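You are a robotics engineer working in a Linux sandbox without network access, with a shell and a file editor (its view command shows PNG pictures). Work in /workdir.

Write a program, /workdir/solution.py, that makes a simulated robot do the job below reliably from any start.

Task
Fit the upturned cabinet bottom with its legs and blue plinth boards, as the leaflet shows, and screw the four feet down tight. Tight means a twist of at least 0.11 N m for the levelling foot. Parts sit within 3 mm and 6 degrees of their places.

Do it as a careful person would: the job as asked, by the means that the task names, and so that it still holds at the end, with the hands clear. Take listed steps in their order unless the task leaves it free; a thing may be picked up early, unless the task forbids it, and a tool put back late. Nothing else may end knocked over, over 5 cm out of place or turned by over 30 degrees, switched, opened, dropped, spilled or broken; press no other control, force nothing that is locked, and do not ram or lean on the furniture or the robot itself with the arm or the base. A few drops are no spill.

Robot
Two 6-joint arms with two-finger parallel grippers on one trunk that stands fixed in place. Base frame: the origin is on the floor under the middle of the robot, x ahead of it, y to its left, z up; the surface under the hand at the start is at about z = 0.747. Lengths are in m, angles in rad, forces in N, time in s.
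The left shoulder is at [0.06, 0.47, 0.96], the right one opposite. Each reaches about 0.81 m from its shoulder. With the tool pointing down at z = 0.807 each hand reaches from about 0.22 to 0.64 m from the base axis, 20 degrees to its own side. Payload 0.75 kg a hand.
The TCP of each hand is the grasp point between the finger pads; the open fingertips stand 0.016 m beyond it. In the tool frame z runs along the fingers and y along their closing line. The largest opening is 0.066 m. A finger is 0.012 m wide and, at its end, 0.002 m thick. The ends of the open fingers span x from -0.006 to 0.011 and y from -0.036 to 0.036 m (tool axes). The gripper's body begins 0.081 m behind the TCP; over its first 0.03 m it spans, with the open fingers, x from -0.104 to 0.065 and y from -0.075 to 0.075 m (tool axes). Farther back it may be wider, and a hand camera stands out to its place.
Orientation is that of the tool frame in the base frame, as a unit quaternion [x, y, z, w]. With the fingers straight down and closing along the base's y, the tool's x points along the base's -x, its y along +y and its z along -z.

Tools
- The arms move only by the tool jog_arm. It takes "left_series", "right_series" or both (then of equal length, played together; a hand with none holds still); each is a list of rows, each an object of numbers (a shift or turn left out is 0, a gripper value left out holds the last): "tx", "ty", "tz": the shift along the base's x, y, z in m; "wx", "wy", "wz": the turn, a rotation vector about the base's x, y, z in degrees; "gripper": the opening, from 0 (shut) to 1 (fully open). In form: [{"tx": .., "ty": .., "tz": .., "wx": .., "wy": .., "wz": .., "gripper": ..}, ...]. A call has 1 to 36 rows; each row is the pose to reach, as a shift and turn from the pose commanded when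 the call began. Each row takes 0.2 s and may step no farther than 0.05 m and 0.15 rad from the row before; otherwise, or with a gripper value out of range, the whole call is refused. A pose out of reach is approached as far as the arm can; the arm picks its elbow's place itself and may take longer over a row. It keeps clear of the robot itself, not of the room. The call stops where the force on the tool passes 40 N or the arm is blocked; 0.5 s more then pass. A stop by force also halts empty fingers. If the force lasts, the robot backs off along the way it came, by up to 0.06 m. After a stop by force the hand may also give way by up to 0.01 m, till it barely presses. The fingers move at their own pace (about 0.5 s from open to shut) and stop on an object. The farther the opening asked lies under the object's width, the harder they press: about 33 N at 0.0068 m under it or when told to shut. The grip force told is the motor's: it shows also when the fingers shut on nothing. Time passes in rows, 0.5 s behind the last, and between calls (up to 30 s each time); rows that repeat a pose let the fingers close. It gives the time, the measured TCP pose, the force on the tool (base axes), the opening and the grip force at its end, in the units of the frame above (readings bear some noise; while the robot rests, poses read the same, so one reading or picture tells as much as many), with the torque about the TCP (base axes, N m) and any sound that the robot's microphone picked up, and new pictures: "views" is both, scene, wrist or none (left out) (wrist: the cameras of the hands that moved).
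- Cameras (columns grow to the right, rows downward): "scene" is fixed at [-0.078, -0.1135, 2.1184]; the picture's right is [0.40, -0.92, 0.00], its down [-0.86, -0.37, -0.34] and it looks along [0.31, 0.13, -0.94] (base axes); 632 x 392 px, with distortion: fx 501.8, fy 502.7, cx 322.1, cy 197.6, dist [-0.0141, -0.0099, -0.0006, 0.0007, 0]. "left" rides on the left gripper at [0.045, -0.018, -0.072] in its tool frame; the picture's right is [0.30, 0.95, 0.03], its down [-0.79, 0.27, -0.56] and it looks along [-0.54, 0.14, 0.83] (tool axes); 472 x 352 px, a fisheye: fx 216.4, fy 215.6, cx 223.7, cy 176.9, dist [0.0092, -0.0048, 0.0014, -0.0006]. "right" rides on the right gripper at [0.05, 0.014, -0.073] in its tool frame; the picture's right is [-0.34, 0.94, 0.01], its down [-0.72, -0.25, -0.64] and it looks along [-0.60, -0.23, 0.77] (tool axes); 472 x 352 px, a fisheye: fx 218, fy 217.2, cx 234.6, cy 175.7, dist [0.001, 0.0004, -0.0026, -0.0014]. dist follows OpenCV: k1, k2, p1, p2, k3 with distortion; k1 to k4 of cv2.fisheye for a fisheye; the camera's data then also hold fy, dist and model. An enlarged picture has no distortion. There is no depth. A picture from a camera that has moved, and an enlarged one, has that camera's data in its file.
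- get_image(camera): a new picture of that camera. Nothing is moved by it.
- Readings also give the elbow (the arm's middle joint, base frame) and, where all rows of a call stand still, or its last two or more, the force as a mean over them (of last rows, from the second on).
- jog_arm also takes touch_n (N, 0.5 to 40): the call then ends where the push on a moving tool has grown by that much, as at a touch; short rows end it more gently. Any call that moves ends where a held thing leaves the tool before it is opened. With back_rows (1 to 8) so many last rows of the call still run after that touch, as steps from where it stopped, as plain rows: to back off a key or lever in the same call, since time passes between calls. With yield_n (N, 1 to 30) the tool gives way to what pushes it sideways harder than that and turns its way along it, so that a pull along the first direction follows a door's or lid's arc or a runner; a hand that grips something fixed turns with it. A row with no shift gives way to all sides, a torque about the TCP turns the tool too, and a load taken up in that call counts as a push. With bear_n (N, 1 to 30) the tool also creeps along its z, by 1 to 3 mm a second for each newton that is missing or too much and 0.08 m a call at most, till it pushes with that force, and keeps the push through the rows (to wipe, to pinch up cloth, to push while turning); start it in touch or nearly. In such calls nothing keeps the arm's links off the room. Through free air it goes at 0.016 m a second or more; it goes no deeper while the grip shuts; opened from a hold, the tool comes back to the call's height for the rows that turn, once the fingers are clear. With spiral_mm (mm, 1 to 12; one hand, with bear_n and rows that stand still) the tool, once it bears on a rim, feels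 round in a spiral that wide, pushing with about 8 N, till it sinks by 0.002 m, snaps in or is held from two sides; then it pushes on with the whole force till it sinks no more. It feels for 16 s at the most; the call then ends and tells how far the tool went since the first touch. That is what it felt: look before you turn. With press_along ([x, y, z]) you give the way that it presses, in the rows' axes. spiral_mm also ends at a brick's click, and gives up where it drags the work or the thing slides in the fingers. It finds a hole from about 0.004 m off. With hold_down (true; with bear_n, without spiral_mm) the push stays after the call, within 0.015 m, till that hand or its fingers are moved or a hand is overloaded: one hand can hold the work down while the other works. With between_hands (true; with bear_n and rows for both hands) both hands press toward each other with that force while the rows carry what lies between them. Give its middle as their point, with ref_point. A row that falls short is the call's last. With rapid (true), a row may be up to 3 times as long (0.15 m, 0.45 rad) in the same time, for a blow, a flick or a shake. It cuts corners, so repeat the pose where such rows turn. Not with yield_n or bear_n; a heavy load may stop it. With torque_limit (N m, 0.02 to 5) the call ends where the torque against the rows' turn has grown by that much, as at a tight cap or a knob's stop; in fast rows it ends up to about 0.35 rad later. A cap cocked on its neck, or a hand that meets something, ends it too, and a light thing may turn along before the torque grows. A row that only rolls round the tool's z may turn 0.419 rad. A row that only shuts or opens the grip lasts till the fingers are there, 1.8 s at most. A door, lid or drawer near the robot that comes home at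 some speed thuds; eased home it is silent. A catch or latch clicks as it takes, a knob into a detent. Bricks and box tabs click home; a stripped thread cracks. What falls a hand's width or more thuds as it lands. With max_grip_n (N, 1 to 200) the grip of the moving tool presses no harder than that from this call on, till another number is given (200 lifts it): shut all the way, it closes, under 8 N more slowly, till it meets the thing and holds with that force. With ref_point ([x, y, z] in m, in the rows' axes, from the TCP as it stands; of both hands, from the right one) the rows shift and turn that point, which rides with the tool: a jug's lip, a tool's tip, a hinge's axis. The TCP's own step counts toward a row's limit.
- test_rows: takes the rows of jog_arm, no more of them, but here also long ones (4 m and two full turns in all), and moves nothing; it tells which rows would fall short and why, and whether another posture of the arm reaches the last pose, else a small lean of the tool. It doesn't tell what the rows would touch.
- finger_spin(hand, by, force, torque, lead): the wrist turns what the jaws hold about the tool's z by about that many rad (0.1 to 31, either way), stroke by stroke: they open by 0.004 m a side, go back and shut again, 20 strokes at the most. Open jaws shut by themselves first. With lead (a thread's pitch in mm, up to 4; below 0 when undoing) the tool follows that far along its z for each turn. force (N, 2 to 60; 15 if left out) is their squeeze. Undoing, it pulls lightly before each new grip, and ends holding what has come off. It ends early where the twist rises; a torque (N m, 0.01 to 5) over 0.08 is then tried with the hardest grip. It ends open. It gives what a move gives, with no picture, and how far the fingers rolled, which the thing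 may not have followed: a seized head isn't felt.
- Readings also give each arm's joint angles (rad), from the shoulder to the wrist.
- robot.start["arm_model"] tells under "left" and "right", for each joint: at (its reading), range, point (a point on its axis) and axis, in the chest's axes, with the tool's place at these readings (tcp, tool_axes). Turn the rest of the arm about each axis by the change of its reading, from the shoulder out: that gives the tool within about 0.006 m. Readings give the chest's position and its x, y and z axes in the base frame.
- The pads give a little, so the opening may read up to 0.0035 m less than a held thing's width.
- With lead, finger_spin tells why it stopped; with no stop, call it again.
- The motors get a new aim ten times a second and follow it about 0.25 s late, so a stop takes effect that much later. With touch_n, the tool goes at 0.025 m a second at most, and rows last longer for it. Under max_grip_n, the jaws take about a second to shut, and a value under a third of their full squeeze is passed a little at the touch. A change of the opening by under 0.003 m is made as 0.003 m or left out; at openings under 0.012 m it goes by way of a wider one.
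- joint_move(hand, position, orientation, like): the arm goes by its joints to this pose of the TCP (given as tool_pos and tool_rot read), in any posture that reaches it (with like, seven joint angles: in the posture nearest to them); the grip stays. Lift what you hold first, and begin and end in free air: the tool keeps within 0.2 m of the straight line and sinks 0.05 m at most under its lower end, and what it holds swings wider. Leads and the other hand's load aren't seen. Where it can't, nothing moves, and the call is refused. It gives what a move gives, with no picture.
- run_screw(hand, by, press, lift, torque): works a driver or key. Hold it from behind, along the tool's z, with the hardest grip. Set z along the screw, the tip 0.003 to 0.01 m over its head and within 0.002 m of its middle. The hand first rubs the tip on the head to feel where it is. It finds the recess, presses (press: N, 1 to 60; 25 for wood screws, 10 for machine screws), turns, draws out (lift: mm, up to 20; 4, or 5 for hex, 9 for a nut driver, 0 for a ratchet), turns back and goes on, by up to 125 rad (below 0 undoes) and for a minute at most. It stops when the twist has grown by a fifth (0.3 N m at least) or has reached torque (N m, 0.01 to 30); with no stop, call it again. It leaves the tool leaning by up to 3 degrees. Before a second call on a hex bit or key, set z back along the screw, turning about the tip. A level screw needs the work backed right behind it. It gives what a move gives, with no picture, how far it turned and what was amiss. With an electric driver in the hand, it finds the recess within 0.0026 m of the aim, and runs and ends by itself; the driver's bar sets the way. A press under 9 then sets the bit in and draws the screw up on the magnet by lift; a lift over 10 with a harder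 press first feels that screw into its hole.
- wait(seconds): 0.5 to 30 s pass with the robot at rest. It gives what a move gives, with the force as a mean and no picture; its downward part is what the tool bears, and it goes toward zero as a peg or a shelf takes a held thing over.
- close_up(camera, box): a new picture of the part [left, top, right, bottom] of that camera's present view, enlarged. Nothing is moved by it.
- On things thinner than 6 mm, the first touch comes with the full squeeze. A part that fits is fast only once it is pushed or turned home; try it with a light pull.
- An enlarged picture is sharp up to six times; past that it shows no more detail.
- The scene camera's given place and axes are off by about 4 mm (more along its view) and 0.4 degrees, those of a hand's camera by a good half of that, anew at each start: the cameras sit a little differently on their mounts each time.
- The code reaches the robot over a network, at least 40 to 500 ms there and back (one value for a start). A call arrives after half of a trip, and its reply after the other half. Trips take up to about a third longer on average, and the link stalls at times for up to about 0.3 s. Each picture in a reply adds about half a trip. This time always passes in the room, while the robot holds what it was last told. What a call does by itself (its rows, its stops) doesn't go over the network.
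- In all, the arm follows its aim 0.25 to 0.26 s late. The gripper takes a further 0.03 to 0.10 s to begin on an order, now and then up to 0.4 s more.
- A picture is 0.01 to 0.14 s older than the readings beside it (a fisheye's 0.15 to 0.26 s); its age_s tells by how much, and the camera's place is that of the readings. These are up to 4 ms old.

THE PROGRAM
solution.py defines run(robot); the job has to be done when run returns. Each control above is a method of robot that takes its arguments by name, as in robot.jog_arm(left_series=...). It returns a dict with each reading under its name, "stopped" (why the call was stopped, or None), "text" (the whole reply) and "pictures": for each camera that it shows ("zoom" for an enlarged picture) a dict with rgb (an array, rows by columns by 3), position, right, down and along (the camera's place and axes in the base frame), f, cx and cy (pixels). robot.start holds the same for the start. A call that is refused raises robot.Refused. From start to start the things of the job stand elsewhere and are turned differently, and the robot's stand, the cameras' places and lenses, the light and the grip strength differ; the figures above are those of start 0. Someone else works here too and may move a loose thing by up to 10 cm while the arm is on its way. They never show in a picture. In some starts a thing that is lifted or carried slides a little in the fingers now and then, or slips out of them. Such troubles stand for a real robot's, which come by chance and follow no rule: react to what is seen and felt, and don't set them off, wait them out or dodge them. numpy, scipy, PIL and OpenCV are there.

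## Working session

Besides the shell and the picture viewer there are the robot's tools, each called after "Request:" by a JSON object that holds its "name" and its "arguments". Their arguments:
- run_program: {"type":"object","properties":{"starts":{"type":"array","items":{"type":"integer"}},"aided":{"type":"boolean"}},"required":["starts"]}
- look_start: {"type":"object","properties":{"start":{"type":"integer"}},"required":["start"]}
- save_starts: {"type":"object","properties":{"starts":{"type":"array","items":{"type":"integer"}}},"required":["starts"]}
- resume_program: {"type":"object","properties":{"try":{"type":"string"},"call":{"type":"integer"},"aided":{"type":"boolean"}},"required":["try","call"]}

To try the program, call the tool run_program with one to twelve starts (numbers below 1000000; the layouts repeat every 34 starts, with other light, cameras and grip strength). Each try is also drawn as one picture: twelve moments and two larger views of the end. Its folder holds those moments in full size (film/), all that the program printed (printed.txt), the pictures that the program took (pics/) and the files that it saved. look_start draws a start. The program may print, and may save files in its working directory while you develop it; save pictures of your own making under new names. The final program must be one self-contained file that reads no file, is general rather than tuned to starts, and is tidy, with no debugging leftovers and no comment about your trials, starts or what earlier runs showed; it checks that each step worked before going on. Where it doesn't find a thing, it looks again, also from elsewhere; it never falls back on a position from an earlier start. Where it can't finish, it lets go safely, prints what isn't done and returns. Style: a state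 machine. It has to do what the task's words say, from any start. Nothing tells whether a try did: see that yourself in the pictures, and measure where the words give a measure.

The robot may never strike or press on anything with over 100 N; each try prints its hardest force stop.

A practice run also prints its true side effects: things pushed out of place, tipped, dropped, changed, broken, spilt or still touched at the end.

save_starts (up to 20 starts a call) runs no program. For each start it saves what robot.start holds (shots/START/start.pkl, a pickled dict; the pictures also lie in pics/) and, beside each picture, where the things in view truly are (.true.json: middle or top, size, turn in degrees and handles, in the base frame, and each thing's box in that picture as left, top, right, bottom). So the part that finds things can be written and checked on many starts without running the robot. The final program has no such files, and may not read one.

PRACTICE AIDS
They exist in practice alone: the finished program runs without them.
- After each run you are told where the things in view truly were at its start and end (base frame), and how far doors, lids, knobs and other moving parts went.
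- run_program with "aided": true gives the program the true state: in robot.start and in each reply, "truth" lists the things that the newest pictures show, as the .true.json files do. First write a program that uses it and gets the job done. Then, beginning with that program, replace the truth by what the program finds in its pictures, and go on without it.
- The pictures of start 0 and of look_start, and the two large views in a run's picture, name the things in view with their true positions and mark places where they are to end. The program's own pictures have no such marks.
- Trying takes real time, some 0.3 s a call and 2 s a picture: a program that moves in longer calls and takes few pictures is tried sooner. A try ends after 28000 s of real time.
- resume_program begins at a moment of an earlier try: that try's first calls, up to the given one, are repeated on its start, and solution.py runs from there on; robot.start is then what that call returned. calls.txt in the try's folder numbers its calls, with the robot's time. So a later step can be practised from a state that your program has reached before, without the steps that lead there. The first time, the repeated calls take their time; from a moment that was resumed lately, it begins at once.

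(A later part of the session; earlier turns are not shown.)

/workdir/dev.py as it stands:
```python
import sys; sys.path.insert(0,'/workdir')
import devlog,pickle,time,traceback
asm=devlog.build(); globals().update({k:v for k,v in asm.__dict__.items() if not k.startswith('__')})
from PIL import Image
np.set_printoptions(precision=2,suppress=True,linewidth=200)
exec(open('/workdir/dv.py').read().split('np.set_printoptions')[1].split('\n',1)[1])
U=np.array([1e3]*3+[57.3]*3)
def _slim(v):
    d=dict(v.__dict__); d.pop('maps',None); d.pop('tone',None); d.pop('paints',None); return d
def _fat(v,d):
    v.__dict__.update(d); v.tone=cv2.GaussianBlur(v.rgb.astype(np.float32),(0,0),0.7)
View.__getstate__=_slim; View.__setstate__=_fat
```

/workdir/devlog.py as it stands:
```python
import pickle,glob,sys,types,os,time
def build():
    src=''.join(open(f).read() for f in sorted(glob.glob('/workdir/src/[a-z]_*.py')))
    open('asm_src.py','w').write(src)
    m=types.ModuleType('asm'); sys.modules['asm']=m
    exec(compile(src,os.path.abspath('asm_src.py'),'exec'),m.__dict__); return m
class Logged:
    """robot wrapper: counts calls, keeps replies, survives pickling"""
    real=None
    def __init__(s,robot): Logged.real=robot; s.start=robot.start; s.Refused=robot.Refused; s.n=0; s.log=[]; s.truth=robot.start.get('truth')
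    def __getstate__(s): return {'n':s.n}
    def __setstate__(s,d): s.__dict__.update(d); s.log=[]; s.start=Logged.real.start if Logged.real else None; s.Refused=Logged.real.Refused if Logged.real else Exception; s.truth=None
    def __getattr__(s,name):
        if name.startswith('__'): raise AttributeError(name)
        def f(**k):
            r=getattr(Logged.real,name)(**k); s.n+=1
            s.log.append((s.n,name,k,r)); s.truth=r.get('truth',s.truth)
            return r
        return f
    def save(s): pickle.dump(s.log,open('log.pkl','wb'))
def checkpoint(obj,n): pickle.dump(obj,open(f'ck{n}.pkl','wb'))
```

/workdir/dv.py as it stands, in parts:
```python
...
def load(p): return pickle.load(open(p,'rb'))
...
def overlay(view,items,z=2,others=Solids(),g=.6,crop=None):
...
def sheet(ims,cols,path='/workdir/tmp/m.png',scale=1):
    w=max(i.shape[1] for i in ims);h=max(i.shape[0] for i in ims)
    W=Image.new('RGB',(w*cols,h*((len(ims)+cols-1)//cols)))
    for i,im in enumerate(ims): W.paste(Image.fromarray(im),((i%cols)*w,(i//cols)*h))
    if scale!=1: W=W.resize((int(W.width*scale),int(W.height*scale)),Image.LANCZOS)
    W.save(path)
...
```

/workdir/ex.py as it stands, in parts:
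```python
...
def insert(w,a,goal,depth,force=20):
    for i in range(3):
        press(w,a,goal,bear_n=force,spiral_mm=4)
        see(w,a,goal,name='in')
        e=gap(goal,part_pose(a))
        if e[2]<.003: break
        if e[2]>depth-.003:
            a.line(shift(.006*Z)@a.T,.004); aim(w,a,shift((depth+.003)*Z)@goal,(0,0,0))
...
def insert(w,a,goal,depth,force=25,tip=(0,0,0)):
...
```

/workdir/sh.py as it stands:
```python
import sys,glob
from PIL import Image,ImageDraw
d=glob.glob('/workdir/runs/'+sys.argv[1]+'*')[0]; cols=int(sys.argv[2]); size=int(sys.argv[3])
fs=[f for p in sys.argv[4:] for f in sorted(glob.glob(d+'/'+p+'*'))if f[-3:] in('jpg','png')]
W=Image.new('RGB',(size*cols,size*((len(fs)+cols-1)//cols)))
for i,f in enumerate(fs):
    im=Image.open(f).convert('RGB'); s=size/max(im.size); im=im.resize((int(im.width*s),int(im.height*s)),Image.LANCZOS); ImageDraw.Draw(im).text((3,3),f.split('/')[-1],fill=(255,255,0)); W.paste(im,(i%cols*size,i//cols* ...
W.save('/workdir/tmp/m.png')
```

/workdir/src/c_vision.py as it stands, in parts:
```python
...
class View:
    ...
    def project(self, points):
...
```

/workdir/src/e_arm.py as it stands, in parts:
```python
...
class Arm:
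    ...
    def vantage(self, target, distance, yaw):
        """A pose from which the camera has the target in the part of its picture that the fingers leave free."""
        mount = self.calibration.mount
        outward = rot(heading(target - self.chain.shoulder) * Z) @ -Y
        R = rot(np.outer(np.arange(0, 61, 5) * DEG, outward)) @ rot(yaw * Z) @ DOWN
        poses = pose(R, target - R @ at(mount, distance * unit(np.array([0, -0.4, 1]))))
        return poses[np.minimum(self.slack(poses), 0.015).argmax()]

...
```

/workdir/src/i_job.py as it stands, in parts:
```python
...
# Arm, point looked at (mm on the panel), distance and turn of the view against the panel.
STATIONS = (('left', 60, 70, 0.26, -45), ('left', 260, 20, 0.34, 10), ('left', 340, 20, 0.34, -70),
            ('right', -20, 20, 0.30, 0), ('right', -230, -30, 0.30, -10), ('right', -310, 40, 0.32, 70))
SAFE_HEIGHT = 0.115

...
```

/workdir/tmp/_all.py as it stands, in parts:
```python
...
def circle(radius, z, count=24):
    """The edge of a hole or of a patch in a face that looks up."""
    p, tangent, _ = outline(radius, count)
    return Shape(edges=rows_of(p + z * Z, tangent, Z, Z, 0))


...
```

Request:
{"name": "run_program", "arguments": {"starts": [0,1,2], "aided": true}}

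```text
start 0: the program ran to its end; ended at 69 s after 19 calls; force stops 0; side effects: none; picture: runs/017_start0/film.png
truly, at the start (base frame, m): leg socket middle [0.515, 0.449, 0.77], turned -85.0 degrees; square leg middle [0.553, 0.06, 0.794], turned -92.0 degrees; leg socket middle [0.305, 0.131, 0.778], turned -99.0 degrees; square leg middle [0.278, 0.242, 0.794], turned 98.0 degrees; leg socket middle [0.515, -0.21, 0.777], turned -133.0 degrees; square leg middle [0.515, -0.136, 0.794], turned 154.0 degrees; leg socket middle [0.267, -0.027, 0.778], turned 163.0 degrees; square leg middle [0.469, -0.136, 0.796], turned 81.0 degrees; long plinth board middle [0.463, 0.269, 0.794], turned -18.0 degrees; short plinth board middle [0.288, -0.247, 0.794], turned 171.0 degrees; long plinth board middle [0.431, 0.355, 0.794], turned -12.0 degrees; short plinth board middle [0.446, -0.273, 0.794], turned 171.0 degrees; levelling foot middle [0.264, -0.175, 0.776], turned -137.0 degrees; levelling foot middle [0.329, -0.185, 0.776], turned -9.0 degrees; levelling foot middle [0.297, -0.287, 0.772], turned -29.0 degrees; levelling foot middle [0.293, 0.055, 0.772], turned 106.0 degrees
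truly, at the end (base frame, m): leg socket middle [0.515, 0.449, 0.77], turned -85.0 degrees; square leg middle [0.553, 0.06, 0.794], turned -92.0 degrees; leg socket middle [0.305, 0.131, 0.778], turned -99.0 degrees; square leg middle [0.278, 0.242, 0.794], turned 98.0 degrees; leg socket middle [0.515, -0.21, 0.777], turned -133.0 degrees; square leg middle [0.515, -0.136, 0.794], turned 154.0 degrees; leg socket middle [0.267, -0.027, 0.778], turned 163.0 degrees; square leg middle [0.469, -0.136, 0.796], turned 81.0 degrees; long plinth board middle [0.463, 0.269, 0.794], turned -18.0 degrees; short plinth board middle [0.288, -0.247, 0.794], turned 171.0 degrees; long plinth board middle [0.431, 0.355, 0.794], turned -12.0 degrees; short plinth board middle [0.446, -0.273, 0.794], turned 171.0 degrees; levelling foot middle [0.264, -0.175, 0.776], turned -137.0 degrees; levelling foot middle [0.329, -0.185, 0.776], turned -9.0 degrees; levelling foot middle [0.297, -0.287, 0.772], turned -29.0 degrees; levelling foot middle [0.293, 0.055, 0.772], turned 106.0 degrees
k 0.996 true 0.994 6 16 [441.17  70.31 774.82] 1799049402.730792 57.8673141002655

start 1: the program ran to its end; ended at 69 s after 19 calls; force stops 0; side effects: none; picture: runs/017_start1/film.png
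truly, at the start (base frame, m): leg socket middle [0.527, 0.259, 0.771], turned 63.0 degrees; square leg middle [0.644, -0.078, 0.787], turned -69.0 degrees; leg socket middle [0.479, 0.171, 0.771], turned 49.0 degrees; square leg middle [0.425, -0.071, 0.789], turned 64.0 degrees; leg socket middle [0.437, 0.119, 0.771], turned 15.0 degrees; square leg middle [0.481, -0.103, 0.789], turned 60.0 degrees; leg socket middle [0.393, 0.024, 0.771], turned 57.0 degrees; square leg middle [0.591, -0.147, 0.787], turned -146.0 degrees; long plinth board middle [0.763, 0.399, 0.787], turned -19.0 degrees; short plinth board middle [0.329, -0.175, 0.787], turned 150.0 degrees; long plinth board middle [0.68, 0.34, 0.787], turned -29.0 degrees; short plinth board middle [0.467, -0.256, 0.787], turned 150.0 degrees; levelling foot middle [0.332, -0.1, 0.769], turned 6.0 degrees; levelling foot middle [0.389, -0.132, 0.769], turned -121.0 degrees; levelling foot middle [0.445, -0.165, 0.769], turned 25.0 degrees; levelling foot middle [0.502, -0.198, 0.769], turned -125.0 degrees
truly, at the end (base frame, m): leg socket middle [0.527, 0.259, 0.771], turned 63.0 degrees; square leg middle [0.644, -0.078, 0.787], turned -69.0 degrees; leg socket middle [0.479, 0.171, 0.771], turned 49.0 degrees; square leg middle [0.425, -0.071, 0.789], turned 64.0 degrees; leg socket middle [0.437, 0.119, 0.771], turned 15.0 degrees; square leg middle [0.481, -0.103, 0.789], turned 60.0 degrees; leg socket middle [0.393, 0.024, 0.771], turned 57.0 degrees; square leg middle [0.591, -0.147, 0.787], turned -146.0 degrees; long plinth board middle [0.763, 0.399, 0.787], turned -19.0 degrees; short plinth board middle [0.329, -0.175, 0.787], turned 150.0 degrees; long plinth board middle [0.68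, 0.34, 0.787], turned -29.0 degrees; short plinth board middle [0.467, -0.256, 0.787], turned 150.0 degrees; levelling foot middle [0.332, -0.1, 0.769], turned 6.0 degrees; levelling foot middle [0.389, -0.132, 0.769], turned -121.0 degrees; levelling foot middle [0.445, -0.165, 0.769], turned 25.0 degrees; levelling foot middle [0.502, -0.198, 0.769], turned -125.0 degrees
k 0.995 true 0.990 7 17 [586.01  70.27 770.67] 1799049411.142509 57.14242148399353

start 2: the program ran to its end; ended at 62 s after 18 calls; force stops 0; side effects: none; picture: runs/017_start2/film.png
truly, at the start (base frame, m): leg socket middle [0.459, 0.247, 0.783], turned -17.0 degrees; square leg middle [0.294, -0.142, 0.801], turned 79.0 degrees; leg socket middle [0.383, 0.21, 0.783], turned 97.0 degrees; square leg middle [0.356, -0.155, 0.801], turned 79.0 degrees; leg socket middle [0.298, 0.015, 0.783], turned -180.0 degrees; square leg middle [0.562, -0.084, 0.799], turned -170.0 degrees; leg socket middle [0.302, -0.052, 0.784], turned 90.0 degrees; square leg middle [0.549, -0.16, 0.799], turned -3.0 degrees; long plinth board middle [0.504, 0.44, 0.769], turned -7.0 degrees; short plinth board middle [0.317, -0.263, 0.799], turned 169.0 degrees; long plinth board middle [0.503, 0.291, 0.799], turned -23.0 degrees; short plinth board middle [0.453, -0.311, 0.799], turned 169.0 degrees; levelling foot middle [0.28, -0.21, 0.782], turned -105.0 degrees; levelling foot middle [0.298, -0.334, 0.766], turned -151.0 degrees; levelling foot middle [0.404, -0.235, 0.782], turned 180.0 degrees; levelling foot middle [0.387, -0.354, 0.766], turned -34.0 degrees
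truly, at the end (base frame, m): leg socket middle [0.459, 0.247, 0.783], turned -17.0 degrees; square leg middle [0.294, -0.142, 0.801], turned 79.0 degrees; leg socket middle [0.383, 0.21, 0.783], turned 97.0 degrees; square leg middle [0.356, -0.155, 0.801], turned 79.0 degrees; leg socket middle [0.298, 0.015, 0.783], turned -180.0 degrees; square leg middle [0.562, -0.084, 0.799], turned -170.0 degrees; leg socket middle [0.302, -0.052, 0.784], turned 90.0 degrees; square leg middle [0.549, -0.16, 0.799], turned -3.0 degrees; long plinth board middle [0.504, 0.44, 0.769], turned -7.0 degrees; short plinth board middle [0.317, -0.263, 0.799], turned 169.0 degrees; long plinth board middle [0.503, 0.291, 0.799], turned -23.0 degrees; short plinth board middle [0.453, -0.311, 0.799], turned 169.0 degrees; levelling foot middle [0.28, -0.21, 0.782], turned -105.0 degrees; levelling foot middle [0.298, -0.334, 0.766], turned -151.0 degrees; levelling foot middle [0.404, -0.235, 0.782], turned 180.0 degrees; levelling foot middle [0.387, -0.354, 0.766], turned -34.0 degrees
k 0.962 true 0.959 7 16 [458.18  20.93 778.04] 1799049419.4176266 52.808380126953125
```

```bash
cd /workdir; cat > tmp/m4.py <<'E'
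import sys; sys.path.insert(0,'/workdir')
import os; os.chdir('/workdir/tmp')
from dev import *
ims=[]
for s in (0,):
    j=load(f'/workdir/runs/017_start{s}/job.pkl')
    for v in j.views:
        im=overlay(v,[(j.kit.shapes['panel'],j.kit.P)],z=1)
        for t in j.truth: cv2.circle(im,tuple(v.project(np.array(t['centre'])).astype(int)),2,(255,0,255),-1)
        ims.append(im)
sheet(ims,3)
E
python tmp/m4.py
```

```text
(no output)
```

View /workdir/tmp/m.png

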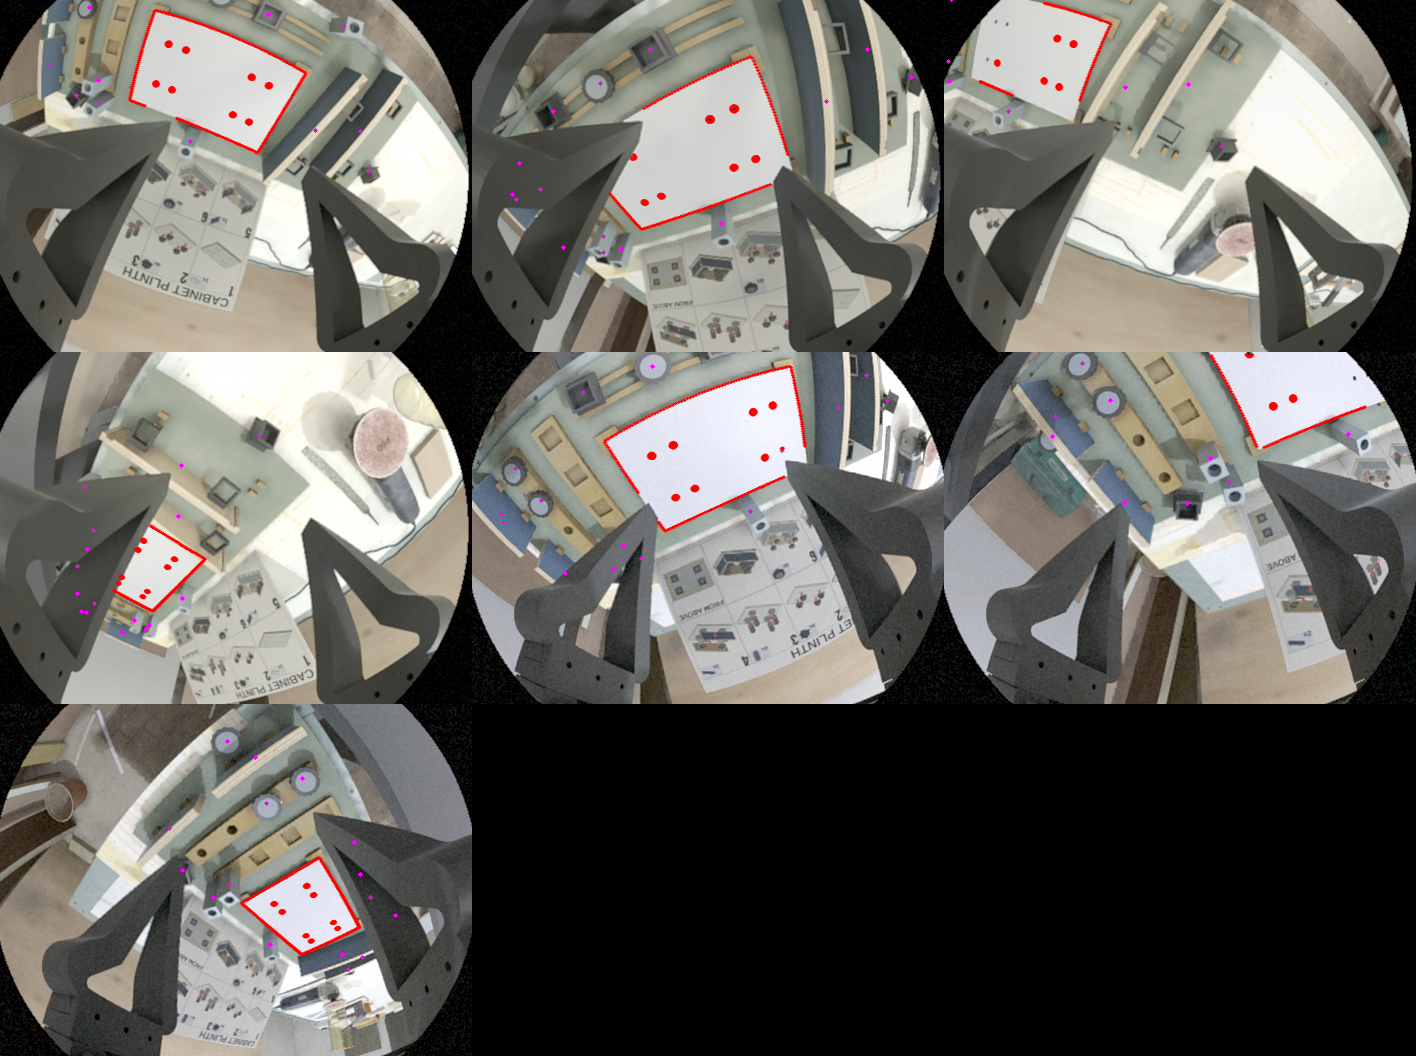

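```bash
cd /workdir; python - <<'E'
p='src/i_job.py'; s=open(p).read()
a=s.index("STATIONS = ("); b=s.index("SAFE_HEIGHT")
s=s[:a]+"""STATIONS = (('left', 60, 110, 0.28, -45), ('left', 240, 80, 0.38, 10), ('left', 340, 30, 0.36, -85),
            ('right', -20, 60, 0.32, 0), ('right', -220, 60, 0.36, 0), ('right', -320, -10, 0.34, 80))
"""+s[b:]
open(p,'w').write(s)
E
sed -i 's/np.array(\[0, -0.4, 1\])/np.array([0, -0.33, 1])/' src/e_arm.py
```

```text
(no output)
```

Request:
{"name": "run_program", "arguments": {"starts": [10,13,14,49,51,54,21,22,24,29,64,31], "aided": true}}

```text
start 10: the program ran to its end; ended at 41 s after 12 calls; force stops 0; side effects: none; picture: runs/018_start10/film.png
truly, at the start (base frame, m): leg socket middle [0.426, 0.485, 0.762], turned -175.0 degrees; square leg middle [0.35, -0.075, 0.791], turned 90.0 degrees; leg socket middle [0.353, 0.195, 0.774], turned 154.0 degrees; square leg middle [0.631, 0.075, 0.776], turned 90.0 degrees; leg socket middle [0.341, 0.074, 0.774], turned 108.0 degrees; square leg middle [0.447, -0.067, 0.798], turned 26.0 degrees; leg socket middle [0.342, 0.002, 0.774], turned 90.0 degrees; square leg middle [0.602, 0.131, 0.789], turned 6.0 degrees; long plinth board middle [0.452, 0.307, 0.789], turned -4.0 degrees; short plinth board middle [0.383, -0.204, 0.789], turned -180.0 degrees; long plinth board middle [0.444, 0.395, 0.789], turned -2.0 degrees; short plinth board middle [0.533, -0.204, 0.789], turned -180.0 degrees; levelling foot middle [0.351, -0.142, 0.772], turned -171.0 degrees; levelling foot middle [0.412, -0.141, 0.772], turned 157.0 degrees; levelling foot middle [0.473, -0.141, 0.772], turned 103.0 degrees; levelling foot middle [0.621, -0.152, 0.758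], turned -51.0 degrees
truly, at the end (base frame, m): leg socket middle [0.426, 0.485, 0.762], turned -175.0 degrees; square leg middle [0.35, -0.075, 0.791], turned 90.0 degrees; leg socket middle [0.353, 0.195, 0.774], turned 154.0 degrees; square leg middle [0.631, 0.075, 0.776], turned 90.0 degrees; leg socket middle [0.341, 0.074, 0.774], turned 108.0 degrees; square leg middle [0.447, -0.067, 0.798], turned 26.0 degrees; leg socket middle [0.342, 0.002, 0.774], turned 90.0 degrees; square leg middle [0.602, 0.131, 0.789], turned 6.0 degrees; long plinth board middle [0.452, 0.307, 0.789], turned -4.0 degrees; short plinth board middle [0.383, -0.204, 0.789], turned -180.0 degrees; long plinth board middle [0.444, 0.395, 0.789], turned -2.0 degrees; short plinth board middle [0.533, -0.204, 0.789], turned -180.0 degrees; levelling foot middle [0.351, -0.142, 0.772], turned -171.0 degrees; levelling foot middle [0.412, -0.141, 0.772], turned 157.0 degrees; levelling foot middle [0.473, -0.141, 0.772], turned 103.0 degrees; levelling foot middle [0.621, -0.152, 0.758], turned -51.0 degrees
Traceback (most recent call last):
  File "solution.py", line 6, in run
    j.seek_panel()(); j.use(None)
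    ~~~~~~~~~~~~~~^^
TypeError: 'NoneType' object is not callable
k 1.000 true 0.927 0 16 [0. 0. 0.] 1799049556.5797777 37.0212037563324

start 13: the program ran to its end; ended at 68 s after 18 calls; force stops 0; side effects: none; picture: runs/018_start13/film.png
truly, at the start (base frame, m): leg socket middle [0.37, 0.167, 0.78], turned -116.0 degrees; square leg middle [0.332, -0.131, 0.797], turned 81.0 degrees; leg socket middle [0.355, 0.083, 0.78], turned -91.0 degrees; square leg middle [0.394, -0.14, 0.797], turned 81.0 degrees; leg socket middle [0.344, 0.007, 0.78], turned 91.0 degrees; square leg middle [0.576, -0.123, 0.795], turned 142.0 degrees; leg socket middle [0.315, -0.079, 0.779], turned -153.0 degrees; square leg middle [0.517, -0.159, 0.797], turned 81.0 degrees; long plinth board middle [0.482, 0.221, 0.795], turned -8.0 degrees; short plinth board middle [0.345, -0.266, 0.795], turned 171.0 degrees; long plinth board middle [0.574, 0.37, 0.795], turned -136.0 degrees; short plinth board middle [0.496, -0.29, 0.795], turned 171.0 degrees; levelling foot middle [0.439, -0.251, 0.775], turned -9.0 degrees; levelling foot middle [0.337, -0.327, 0.763], turned -148.0 degrees; levelling foot middle [0.596, -0.246, 0.763], turned -159.0 degrees; levelling foot middle [0.507, -0.227, 0.778], turned 24.0 degrees
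truly, at the end (base frame, m): leg socket middle [0.37, 0.167, 0.78], turned -116.0 degrees; square leg middle [0.332, -0.131, 0.797], turned 81.0 degrees; leg socket middle [0.355, 0.083, 0.78], turned -91.0 degrees; square leg middle [0.394, -0.14, 0.797], turned 81.0 degrees; leg socket middle [0.344, 0.007, 0.78], turned 91.0 degrees; square leg middle [0.576, -0.123, 0.795], turned 142.0 degrees; leg socket middle [0.315, -0.079, 0.779], turned -153.0 degrees; square leg middle [0.517, -0.159, 0.797], turned 81.0 degrees; long plinth board middle [0.482, 0.221, 0.795], turned -8.0 degrees; short plinth board middle [0.345, -0.266, 0.795], turned 171.0 degrees; long plinth board middle [0.574, 0.37, 0.795], turned -136.0 degrees; short plinth board middle [0.496, -0.29, 0.795], turned 171.0 degrees; levelling foot middle [0.439, -0.251, 0.775], turned -9.0 degrees; levelling foot middle [0.337, -0.327, 0.763], turned -148.0 degrees; levelling foot middle [0.596, -0.246, 0.763], turned -159.0 degrees; levelling foot middle [0.507, -0.227, 0.778], turned 24.0 degrees
k 0.955 true 0.947 7 16 [489.85  39.4  774.53] 1799049610.3628726 55.63554549217224

start 14: the program ran to its end; ended at 63 s after 18 calls; force stops 0; side effects: none; picture: runs/018_start14/film.png
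truly, at the start (base frame, m): leg socket middle [0.305, 0.173, 0.777], turned 89.0 degrees; square leg middle [0.31, -0.14, 0.795], turned 89.0 degrees; leg socket middle [0.303, 0.109, 0.777], turned 89.0 degrees; square leg middle [0.628, -0.207, 0.759], turned -9.0 degrees; leg socket middle [0.303, 0.019, 0.777], turned -96.0 degrees; square leg middle [0.575, 0.102, 0.793], turned -100.0 degrees; leg socket middle [0.298, -0.04, 0.777], turned 89.0 degrees; square leg middle [0.573, -0.121, 0.793], turned -72.0 degrees; long plinth board middle [0.4, 0.241, 0.793], turned 0.0 degrees; short plinth board middle [0.342, -0.279, 0.793], turned 179.0 degrees; long plinth board middle [0.444, 0.408, 0.793], turned -105.0 degrees; short plinth board middle [0.502, -0.281, 0.793], turned 179.0 degrees; levelling foot middle [0.309, -0.211, 0.775], turned 40.0 degrees; levelling foot middle [0.374, -0.212, 0.775], turned 164.0 degrees; levelling foot middle [0.466, -0.318, 0.771], turned -121.0 degrees; levelling foot middle [0.504, -0.214, 0.775], turned 64.0 degrees
truly, at the end (base frame, m): leg socket middle [0.305, 0.173, 0.777], turned 89.0 degrees; square leg middle [0.31, -0.14, 0.795], turned 89.0 degrees; leg socket middle [0.303, 0.109, 0.777], turned 89.0 degrees; square leg middle [0.628, -0.207, 0.759], turned -9.0 degrees; leg socket middle [0.303, 0.019, 0.777], turned -96.0 degrees; square leg middle [0.575, 0.102, 0.793], turned -100.0 degrees; leg socket middle [0.298, -0.04, 0.777], turned 89.0 degrees; square leg middle [0.573, -0.121, 0.793], turned -72.0 degrees; long plinth board middle [0.4, 0.241, 0.793], turned 0.0 degrees; short plinth board middle [0.342, -0.279, 0.793], turned 179.0 degrees; long plinth board middle [0.444, 0.408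, 0.793], turned -105.0 degrees; short plinth board middle [0.502, -0.281, 0.793], turned 179.0 degrees; levelling foot middle [0.309, -0.211, 0.775], turned 40.0 degrees; levelling foot middle [0.374, -0.212, 0.775], turned 164.0 degrees; levelling foot middle [0.466, -0.318, 0.771], turned -121.0 degrees; levelling foot middle [0.504, -0.214, 0.775], turned 64.0 degrees
k 0.994 true 0.990 6 16 [447.53  57.29 776.2 ] 1799049603.5984895 53.870678186416626

start 49: the program ran to its end; ended at 64 s after 18 calls; force stops 0; side effects: none; picture: runs/018_start49/film.png
truly, at the start (base frame, m): leg socket middle [0.301, 0.12, 0.786], turned 86.0 degrees; square leg middle [0.29, -0.18, 0.803], turned -95.0 degrees; leg socket middle [0.296, 0.047, 0.786], turned -108.0 degrees; square leg middle [0.349, -0.149, 0.801], turned 177.0 degrees; leg socket middle [0.291, -0.027, 0.786], turned 86.0 degrees; square leg middle [0.579, -0.146, 0.789], turned 86.0 degrees; leg socket middle [0.29, -0.091, 0.786], turned 92.0 degrees; square leg middle [0.531, -0.235, 0.801], turned 15.0 degrees; long plinth board middle [0.429, 0.189, 0.801], turned -10.0 degrees; short plinth board middle [0.313, -0.314, 0.801], turned 176.0 degrees; long plinth board middle [0.409, 0.429, 0.778], turned 26.0 degrees; short plinth board middle [0.466, -0.325, 0.801], turned 176.0 degrees; levelling foot middle [0.418, -0.373, 0.769], turned 92.0 degrees; levelling foot middle [0.31, -0.37, 0.769], turned 158.0 degrees; levelling foot middle [0.409, -0.256, 0.784], turned -123.0 degrees; levelling foot middle [0.472, -0.26, 0.784], turned -58.0 degrees
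truly, at the end (base frame, m): leg socket middle [0.301, 0.12, 0.786], turned 86.0 degrees; square leg middle [0.29, -0.18, 0.803], turned -95.0 degrees; leg socket middle [0.296, 0.047, 0.786], turned -108.0 degrees; square leg middle [0.349, -0.149, 0.801], turned 177.0 degrees; leg socket middle [0.291, -0.027, 0.786], turned 86.0 degrees; square leg middle [0.579, -0.146, 0.789], turned 86.0 degrees; leg socket middle [0.29, -0.091, 0.786], turned 92.0 degrees; square leg middle [0.531, -0.235, 0.801], turned 15.0 degrees; long plinth board middle [0.429, 0.189, 0.801], turned -10.0 degrees; short plinth board middle [0.313, -0.314, 0.801], turned 176.0 degrees; long plinth board middle [0.409, 0.429, 0.778], turned 26.0 degrees; short plinth board middle [0.466, -0.325, 0.801], turned 176.0 degrees; levelling foot middle [0.418, -0.373, 0.769], turned 92.0 degrees; levelling foot middle [0.31, -0.37, 0.769], turned 158.0 degrees; levelling foot middle [0.409, -0.256, 0.784], turned -123.0 degrees; levelling foot middle [0.472, -0.26, 0.784], turned -58.0 degrees
k 0.949 true 0.947 7 16 [437.34  -9.1  776.56] 1799049614.6724012 55.701677322387695

start 51: the program ran to its end; ended at 80 s after 20 calls; force stops 0; side effects: none; picture: runs/018_start51/film.png
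truly, at the start (base frame, m): leg socket middle [0.363, 0.321, 0.779], turned 100.0 degrees; square leg middle [0.35, 0.028, 0.795], turned 90.0 degrees; leg socket middle [0.357, 0.249, 0.779], turned -94.0 degrees; square leg middle [0.411, 0.024, 0.795], turned 86.0 degrees; leg socket middle [0.352, 0.177, 0.779], turned 90.0 degrees; square leg middle [0.471, 0.019, 0.795], turned -3.0 degrees; leg socket middle [0.345, 0.112, 0.779], turned 89.0 degrees; square leg middle [0.602, 0.004, 0.794], turned 123.0 degrees; long plinth board middle [0.485, 0.391, 0.794], turned -12.0 degrees; short plinth board middle [0.377, -0.124, 0.794], turned 176.0 degrees; long plinth board middle [0.506, 0.464, 0.794], turned -16.0 degrees; short plinth board middle [0.522, -0.114, 0.794], turned 176.0 degrees; levelling foot middle [0.431, -0.167, 0.762], turned -10.0 degrees; levelling foot middle [0.618, -0.07, 0.763], turned -87.0 degrees; levelling foot middle [0.467, -0.047, 0.777], turned 99.0 degrees; levelling foot middle [0.527, -0.052, 0.777], turned -52.0 degrees
truly, at the end (base frame, m): leg socket middle [0.363, 0.321, 0.779], turned 100.0 degrees; square leg middle [0.35, 0.028, 0.795], turned 90.0 degrees; leg socket middle [0.357, 0.249, 0.779], turned -94.0 degrees; square leg middle [0.411, 0.024, 0.795], turned 86.0 degrees; leg socket middle [0.352, 0.177, 0.779], turned 90.0 degrees; square leg middle [0.471, 0.019, 0.795], turned -3.0 degrees; leg socket middle [0.345, 0.112, 0.779], turned 89.0 degrees; square leg middle [0.602, 0.004, 0.794], turned 123.0 degrees; long plinth board middle [0.485, 0.391, 0.794], turned -12.0 degrees; short plinth board middle [0.377, -0.124, 0.794], turned 176.0 degrees; long plinth board middle [0.506, 0.464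, 0.794], turned -16.0 degrees; short plinth board middle [0.522, -0.114, 0.794], turned 176.0 degrees; levelling foot middle [0.431, -0.167, 0.762], turned -10.0 degrees; levelling foot middle [0.618, -0.07, 0.763], turned -87.0 degrees; levelling foot middle [0.467, -0.047, 0.777], turned 99.0 degrees; levelling foot middle [0.527, -0.052, 0.777], turned -52.0 degrees
k 0.931 true 0.927 6 16 [487.57 197.08 770.32] 1799049653.1193225 60.614484786987305

start 54: the program ran to its end; ended at 69 s after 18 calls; force stops 0; side effects: none; picture: runs/018_start54/film.png
truly, at the start (base frame, m): leg socket middle [0.411, 0.373, 0.768], turned -2.0 degrees; square leg middle [0.624, -0.247, 0.794], turned 30.0 degrees; leg socket middle [0.352, 0.075, 0.779], turned -16.0 degrees; square leg middle [0.438, -0.212, 0.796], turned 93.0 degrees; leg socket middle [0.354, -0.066, 0.779], turned 95.0 degrees; square leg middle [0.5, -0.207, 0.796], turned 95.0 degrees; leg socket middle [0.361, -0.126, 0.779], turned -86.0 degrees; square leg middle [0.6, -0.198, 0.794], turned 100.0 degrees; long plinth board middle [0.44, 0.183, 0.794], turned 5.0 degrees; short plinth board middle [0.42, -0.346, 0.794], turned -175.0 degrees; long plinth board middle [0.434, 0.262, 0.794], turned 8.0 degrees; short plinth board middle [0.572, -0.333, 0.794], turned -175.0 degrees; levelling foot middle [0.378, -0.314, 0.774], turned -74.0 degrees; levelling foot middle [0.443, -0.28, 0.777], turned -155.0 degrees; levelling foot middle [0.506, -0.274, 0.777], turned -18.0 degrees; levelling foot middle [0.568, -0.269, 0.777], turned 112.0 degrees
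truly, at the end (base frame, m): leg socket middle [0.411, 0.373, 0.768], turned -2.0 degrees; square leg middle [0.624, -0.247, 0.794], turned 30.0 degrees; leg socket middle [0.352, 0.075, 0.779], turned -16.0 degrees; square leg middle [0.438, -0.212, 0.796], turned 93.0 degrees; leg socket middle [0.354, -0.066, 0.779], turned 95.0 degrees; square leg middle [0.5, -0.207, 0.796], turned 95.0 degrees; leg socket middle [0.361, -0.126, 0.779], turned -86.0 degrees; square leg middle [0.6, -0.198, 0.794], turned 100.0 degrees; long plinth board middle [0.44, 0.183, 0.794], turned 5.0 degrees; short plinth board middle [0.42, -0.346, 0.794], turned -175.0 degrees; long plinth board middle [0.434, 0.262, 0.794], turned 8.0 degrees; short plinth board middle [0.572, -0.333, 0.794], turned -175.0 degrees; levelling foot middle [0.378, -0.314, 0.774], turned -74.0 degrees; levelling foot middle [0.443, -0.28, 0.777], turned -155.0 degrees; levelling foot middle [0.506, -0.274, 0.777], turned -18.0 degrees; levelling foot middle [0.568, -0.269, 0.777], turned 112.0 degrees
k 0.955 true 0.947 7 16 [486.64 -14.52 772.58] 1799049614.428054 55.7827582359314

start 21: the program ran to its end; ended at 74 s after 20 calls; force stops 0; side effects: none; picture: runs/018_start21/film.png
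truly, at the start (base frame, m): leg socket middle [0.313, 0.537, 0.766], turned -155.0 degrees; square leg middle [0.302, -0.035, 0.796], turned 93.0 degrees; leg socket middle [0.283, 0.194, 0.779], turned 99.0 degrees; square leg middle [0.536, -0.089, 0.794], turned 46.0 degrees; leg socket middle [0.286, 0.131, 0.779], turned 80.0 degrees; square leg middle [0.424, -0.029, 0.796], turned 93.0 degrees; leg socket middle [0.29, 0.042, 0.779], turned 93.0 degrees; square leg middle [0.546, -0.004, 0.794], turned 133.0 degrees; long plinth board middle [0.394, 0.338, 0.794], turned 2.0 degrees; short plinth board middle [0.34, -0.163, 0.794], turned -177.0 degrees; long plinth board middle [0.387, 0.409, 0.794], turned 4.0 degrees; short plinth board middle [0.49, -0.155, 0.794], turned -177.0 degrees; levelling foot middle [0.305, -0.101, 0.777], turned -146.0 degrees; levelling foot middle [0.366, -0.098, 0.777], turned -20.0 degrees; levelling foot middle [0.427, -0.095, 0.777], turned -86.0 degrees; levelling foot middle [0.453, -0.224, 0.762], turned 133.0 degrees
truly, at the end (base frame, m): leg socket middle [0.313, 0.537, 0.766], turned -155.0 degrees; square leg middle [0.302, -0.035, 0.796], turned 93.0 degrees; leg socket middle [0.283, 0.194, 0.779], turned 99.0 degrees; square leg middle [0.536, -0.089, 0.794], turned 46.0 degrees; leg socket middle [0.286, 0.131, 0.779], turned 80.0 degrees; square leg middle [0.424, -0.029, 0.796], turned 93.0 degrees; leg socket middle [0.29, 0.042, 0.779], turned 93.0 degrees; square leg middle [0.546, -0.004, 0.794], turned 133.0 degrees; long plinth board middle [0.394, 0.338, 0.794], turned 2.0 degrees; short plinth board middle [0.34, -0.163, 0.794], turned -177.0 degrees; long plinth board middle [0.387,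 0.409, 0.794], turned 4.0 degrees; short plinth board middle [0.49, -0.155, 0.794], turned -177.0 degrees; levelling foot middle [0.305, -0.101, 0.777], turned -146.0 degrees; levelling foot middle [0.366, -0.098, 0.777], turned -20.0 degrees; levelling foot middle [0.427, -0.095, 0.777], turned -86.0 degrees; levelling foot middle [0.453, -0.224, 0.762], turned 133.0 degrees
k 0.928 true 0.927 7 16 [421.6  154.37 768.74] 1799049649.5060644 55.79644560813904

start 22: the program ran to its end; ended at 79 s after 22 calls; force stops 0; side effects: none; picture: runs/018_start22/film.png
truly, at the start (base frame, m): leg socket middle [0.42, 0.278, 0.774], turned 64.0 degrees; square leg middle [0.492, -0.016, 0.789], turned -27.0 degrees; leg socket middle [0.406, 0.214, 0.774], turned 82.0 degrees; square leg middle [0.416, -0.034, 0.791], turned 76.0 degrees; leg socket middle [0.376, 0.119, 0.774], turned -104.0 degrees; square leg middle [0.622, -0.013, 0.789], turned -88.0 degrees; leg socket middle [0.361, 0.037, 0.774], turned 83.0 degrees; square leg middle [0.62, -0.133, 0.778], turned -12.0 degrees; long plinth board middle [0.546, 0.332, 0.789], turned -9.0 degrees; short plinth board middle [0.357, -0.155, 0.789], turned 166.0 degrees; long plinth board middle [0.596, 0.488, 0.789], turned 57.0 degrees; short plinth board middle [0.504, -0.191, 0.789], turned 166.0 degrees; levelling foot middle [0.388, -0.227, 0.757], turned -119.0 degrees; levelling foot middle [0.4, -0.1, 0.772], turned 95.0 degrees; levelling foot middle [0.572, -0.274, 0.757], turned -147.0 degrees; levelling foot middle [0.561, -0.143, 0.769], turned 16.0 degrees
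truly, at the end (base frame, m): leg socket middle [0.42, 0.278, 0.774], turned 64.0 degrees; square leg middle [0.492, -0.016, 0.789], turned -27.0 degrees; leg socket middle [0.406, 0.214, 0.774], turned 82.0 degrees; square leg middle [0.416, -0.034, 0.791], turned 76.0 degrees; leg socket middle [0.376, 0.119, 0.774], turned -104.0 degrees; square leg middle [0.622, -0.013, 0.789], turned -88.0 degrees; leg socket middle [0.361, 0.037, 0.774], turned 83.0 degrees; square leg middle [0.62, -0.133, 0.778], turned -12.0 degrees; long plinth board middle [0.546, 0.332, 0.789], turned -9.0 degrees; short plinth board middle [0.357, -0.155, 0.789], turned 166.0 degrees; long plinth board middle [0.596, 0.488, 0.789], turned 57.0 degrees; short plinth board middle [0.504, -0.191, 0.789], turned 166.0 degrees; levelling foot middle [0.388, -0.227, 0.757], turned -119.0 degrees; levelling foot middle [0.4, -0.1, 0.772], turned 95.0 degrees; levelling foot middle [0.572, -0.274, 0.757], turned -147.0 degrees; levelling foot middle [0.561, -0.143, 0.769], turned 16.0 degrees
k 0.942 true 0.939 7 16 [523.52 135.81 766.68] 1799049566.8160455 70.08518171310425

start 24: the program ran to its end; ended at 88 s after 20 calls; force stops 0; side effects: none; picture: runs/018_start24/film.png
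truly, at the start (base frame, m): leg socket middle [0.298, 0.344, 0.771], turned 94.0 degrees; square leg middle [0.335, 0.041, 0.787], turned 98.0 degrees; leg socket middle [0.305, 0.283, 0.771], turned 108.0 degrees; square leg middle [0.55, 0.301, 0.785], turned -45.0 degrees; leg socket middle [0.346, 0.396, 0.77], turned 140.0 degrees; square leg middle [0.457, 0.051, 0.787], turned 95.0 degrees; leg socket middle [0.318, 0.14, 0.771], turned 113.0 degrees; square leg middle [0.579, 0.05, 0.785], turned -64.0 degrees; long plinth board middle [0.377, 0.646, 0.757], turned 13.0 degrees; short plinth board middle [0.378, -0.086, 0.785], turned -175.0 degrees; long plinth board middle [0.412, 0.501, 0.785], turned 10.0 degrees; short plinth board middle [0.528, -0.073, 0.785], turned -175.0 degrees; levelling foot middle [0.341, -0.026, 0.769], turned -118.0 degrees; levelling foot middle [0.634, -0.034, 0.762], turned -94.0 degrees; levelling foot middle [0.436, -0.14, 0.754], turned 8.0 degrees; levelling foot middle [0.523, -0.01, 0.769], turned 113.0 degrees
truly, at the end (base frame, m): leg socket middle [0.298, 0.344, 0.771], turned 94.0 degrees; square leg middle [0.335, 0.041, 0.787], turned 98.0 degrees; leg socket middle [0.305, 0.283, 0.771], turned 108.0 degrees; square leg middle [0.55, 0.301, 0.785], turned -45.0 degrees; leg socket middle [0.346, 0.396, 0.77], turned 140.0 degrees; square leg middle [0.457, 0.051, 0.787], turned 95.0 degrees; leg socket middle [0.318, 0.14, 0.771], turned 113.0 degrees; square leg middle [0.579, 0.05, 0.785], turned -64.0 degrees; long plinth board middle [0.377, 0.646, 0.757], turned 13.0 degrees; short plinth board middle [0.378, -0.086, 0.785], turned -175.0 degrees; long plinth board middle [0.412, 0.501, 0.785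], turned 10.0 degrees; short plinth board middle [0.528, -0.073, 0.785], turned -175.0 degrees; levelling foot middle [0.341, -0.026, 0.769], turned -118.0 degrees; levelling foot middle [0.634, -0.034, 0.762], turned -94.0 degrees; levelling foot middle [0.436, -0.14, 0.754], turned 8.0 degrees; levelling foot middle [0.523, -0.01, 0.769], turned 113.0 degrees
k 0.929 true 0.931 6 16 [451.3  232.65 768.9 ] 1799049564.6779027 76.4318265914917

start 29: the program ran to its end; ended at 64 s after 18 calls; force stops 0; side effects: none; picture: runs/018_start29/film.png
truly, at the start (base frame, m): leg socket middle [0.54, 0.321, 0.782], turned -179.0 degrees; square leg middle [0.296, -0.194, 0.8], turned 83.0 degrees; leg socket middle [0.577, -0.045, 0.782], turned 83.0 degrees; square leg middle [0.541, -0.245, 0.798], turned 74.0 degrees; leg socket middle [0.305, -0.039, 0.783], turned -103.0 degrees; square leg middle [0.422, -0.209, 0.8], turned 81.0 degrees; leg socket middle [0.294, -0.1, 0.783], turned 82.0 degrees; square leg middle [0.486, -0.217, 0.8], turned -5.0 degrees; long plinth board middle [0.448, 0.158, 0.798], turned -5.0 degrees; short plinth board middle [0.314, -0.333, 0.798], turned -6.0 degrees; long plinth board middle [0.452, 0.268, 0.798], turned -7.0 degrees; short plinth board middle [0.469, -0.351, 0.798], turned 173.0 degrees; levelling foot middle [0.288, -0.263, 0.781], turned -19.0 degrees; levelling foot middle [0.351, -0.271, 0.781], turned -38.0 degrees; levelling foot middle [0.414, -0.278, 0.781], turned 120.0 degrees; levelling foot middle [0.367, -0.395, 0.766], turned 110.0 degrees
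truly, at the end (base frame, m): leg socket middle [0.54, 0.321, 0.782], turned -179.0 degrees; square leg middle [0.296, -0.194, 0.8], turned 83.0 degrees; leg socket middle [0.577, -0.045, 0.782], turned 83.0 degrees; square leg middle [0.541, -0.245, 0.798], turned 74.0 degrees; leg socket middle [0.305, -0.039, 0.783], turned -103.0 degrees; square leg middle [0.422, -0.209, 0.8], turned 81.0 degrees; leg socket middle [0.294, -0.1, 0.783], turned 82.0 degrees; square leg middle [0.486, -0.217, 0.8], turned -5.0 degrees; long plinth board middle [0.448, 0.158, 0.798], turned -5.0 degrees; short plinth board middle [0.314, -0.333, 0.798], turned -6.0 degrees; long plinth board middle [0.452, 0.268, 0.798], turned -7.0 degrees; short plinth board middle [0.469, -0.351, 0.798], turned 173.0 degrees; levelling foot middle [0.288, -0.263, 0.781], turned -19.0 degrees; levelling foot middle [0.351, -0.271, 0.781], turned -38.0 degrees; levelling foot middle [0.414, -0.278, 0.781], turned 120.0 degrees; levelling foot middle [0.367, -0.395, 0.766], turned 110.0 degrees
k 0.970 true 0.970 6 16 [445.64 -24.65 777.65] 1799049565.0869856 57.34306812286377

start 64: the program ran to its end; ended at 77 s after 19 calls; force stops 0; side effects: none; picture: runs/018_start64/film.png
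truly, at the start (base frame, m): leg socket middle [0.389, 0.223, 0.786], turned -94.0 degrees; square leg middle [0.377, -0.071, 0.803], turned 86.0 degrees; leg socket middle [0.384, 0.151, 0.786], turned 86.0 degrees; square leg middle [0.438, -0.075, 0.803], turned 172.0 degrees; leg socket middle [0.382, 0.092, 0.786], turned 90.0 degrees; square leg middle [0.624, -0.026, 0.801], turned 178.0 degrees; leg socket middle [0.374, 0.007, 0.786], turned -94.0 degrees; square leg middle [0.614, -0.119, 0.801], turned -127.0 degrees; long plinth board middle [0.517, 0.285, 0.801], turned 0.0 degrees; short plinth board middle [0.4, -0.202, 0.801], turned 176.0 degrees; long plinth board middle [0.56, 0.482, 0.79], turned -3.0 degrees; short plinth board middle [0.55, -0.213, 0.801], turned 176.0 degrees; levelling foot middle [0.415, -0.269, 0.769], turned 69.0 degrees; levelling foot middle [0.433, -0.141, 0.784], turned 180.0 degrees; levelling foot middle [0.494, -0.146, 0.784], turned -4.0 degrees; levelling foot middle [0.696, -0.182, 0.769], turned 73.0 degrees
truly, at the end (base frame, m): leg socket middle [0.389, 0.223, 0.786], turned -94.0 degrees; square leg middle [0.377, -0.071, 0.803], turned 86.0 degrees; leg socket middle [0.384, 0.151, 0.786], turned 86.0 degrees; square leg middle [0.438, -0.075, 0.803], turned 172.0 degrees; leg socket middle [0.382, 0.092, 0.786], turned 90.0 degrees; square leg middle [0.624, -0.026, 0.801], turned 178.0 degrees; leg socket middle [0.374, 0.007, 0.786], turned -94.0 degrees; square leg middle [0.614, -0.119, 0.801], turned -127.0 degrees; long plinth board middle [0.517, 0.285, 0.801], turned 0.0 degrees; short plinth board middle [0.4, -0.202, 0.801], turned 176.0 degrees; long plinth board middle [0.56, 0.482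, 0.79], turned -3.0 degrees; short plinth board middle [0.55, -0.213, 0.801], turned 176.0 degrees; levelling foot middle [0.415, -0.269, 0.769], turned 69.0 degrees; levelling foot middle [0.433, -0.141, 0.784], turned 180.0 degrees; levelling foot middle [0.494, -0.146, 0.784], turned -4.0 degrees; levelling foot middle [0.696, -0.182, 0.769], turned 73.0 degrees
k 0.936 true 0.927 6 16 [512.41 112.58 777.06] 1799049647.0842216 57.51538801193237

start 31: the program ran to its end; ended at 65 s after 19 calls; force stops 0; side effects: none; picture: runs/018_start31/film.png
truly, at the start (base frame, m): leg socket middle [0.224, 0.23, 0.784], turned 107.0 degrees; square leg middle [0.285, -0.037, 0.801], turned -74.0 degrees; leg socket middle [0.255, 0.161, 0.784], turned 29.0 degrees; square leg middle [0.346, -0.024, 0.801], turned -171.0 degrees; leg socket middle [0.249, 0.101, 0.784], turned 95.0 degrees; square leg middle [0.6, -0.045, 0.767], turned 112.0 degrees; leg socket middle [0.265, 0.032, 0.784], turned 103.0 degrees; square leg middle [0.505, 0.127, 0.799], turned 44.0 degrees; long plinth board middle [0.366, 0.407, 0.799], turned -34.0 degrees; short plinth board middle [0.344, -0.159, 0.799], turned -169.0 degrees; long plinth board middle [0.328, 0.586, 0.77], turned 12.0 degrees; short plinth board middle [0.493, -0.129, 0.799], turned -169.0 degrees; levelling foot middle [0.299, -0.103, 0.782], turned 173.0 degrees; levelling foot middle [0.525, -0.185, 0.767], turned -157.0 degrees; levelling foot middle [0.421, -0.078, 0.782], turned 163.0 degrees; levelling foot middle [0.482, -0.066, 0.782], turned -174.0 degrees
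truly, at the end (base frame, m): leg socket middle [0.224, 0.23, 0.784], turned 107.0 degrees; square leg middle [0.285, -0.037, 0.801], turned -74.0 degrees; leg socket middle [0.255, 0.161, 0.784], turned 29.0 degrees; square leg middle [0.346, -0.024, 0.801], turned -171.0 degrees; leg socket middle [0.249, 0.101, 0.784], turned 95.0 degrees; square leg middle [0.6, -0.045, 0.767], turned 112.0 degrees; leg socket middle [0.265, 0.032, 0.784], turned 103.0 degrees; square leg middle [0.505, 0.127, 0.799], turned 44.0 degrees; long plinth board middle [0.366, 0.407, 0.799], turned -34.0 degrees; short plinth board middle [0.344, -0.159, 0.799], turned -169.0 degrees; long plinth board middle [0.328, 0.586, 0.77], turned 12.0 degrees; short plinth board middle [0.493, -0.129, 0.799], turned -169.0 degrees; levelling foot middle [0.299, -0.103, 0.782], turned 173.0 degrees; levelling foot middle [0.525, -0.185, 0.767], turned -157.0 degrees; levelling foot middle [0.421, -0.078, 0.782], turned 163.0 degrees; levelling foot middle [0.482, -0.066, 0.782], turned -174.0 degrees
k 0.949 true 0.947 7 16 [377.75 172.57 779.01] 1799049658.9563482 49.67086148262024
```

```bash
cd /workdir; ls runs/018_start10/pics; python sh.py 018_start10 2 472 pics/
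```

```text
000_left.json
000_left.png
000_right.json
000_right.png
000_scene.json
000_scene.png
005_left.json
005_left.png
008_left.json
008_left.png
011_left.json
011_left.png
017_right.json
017_right.png
```

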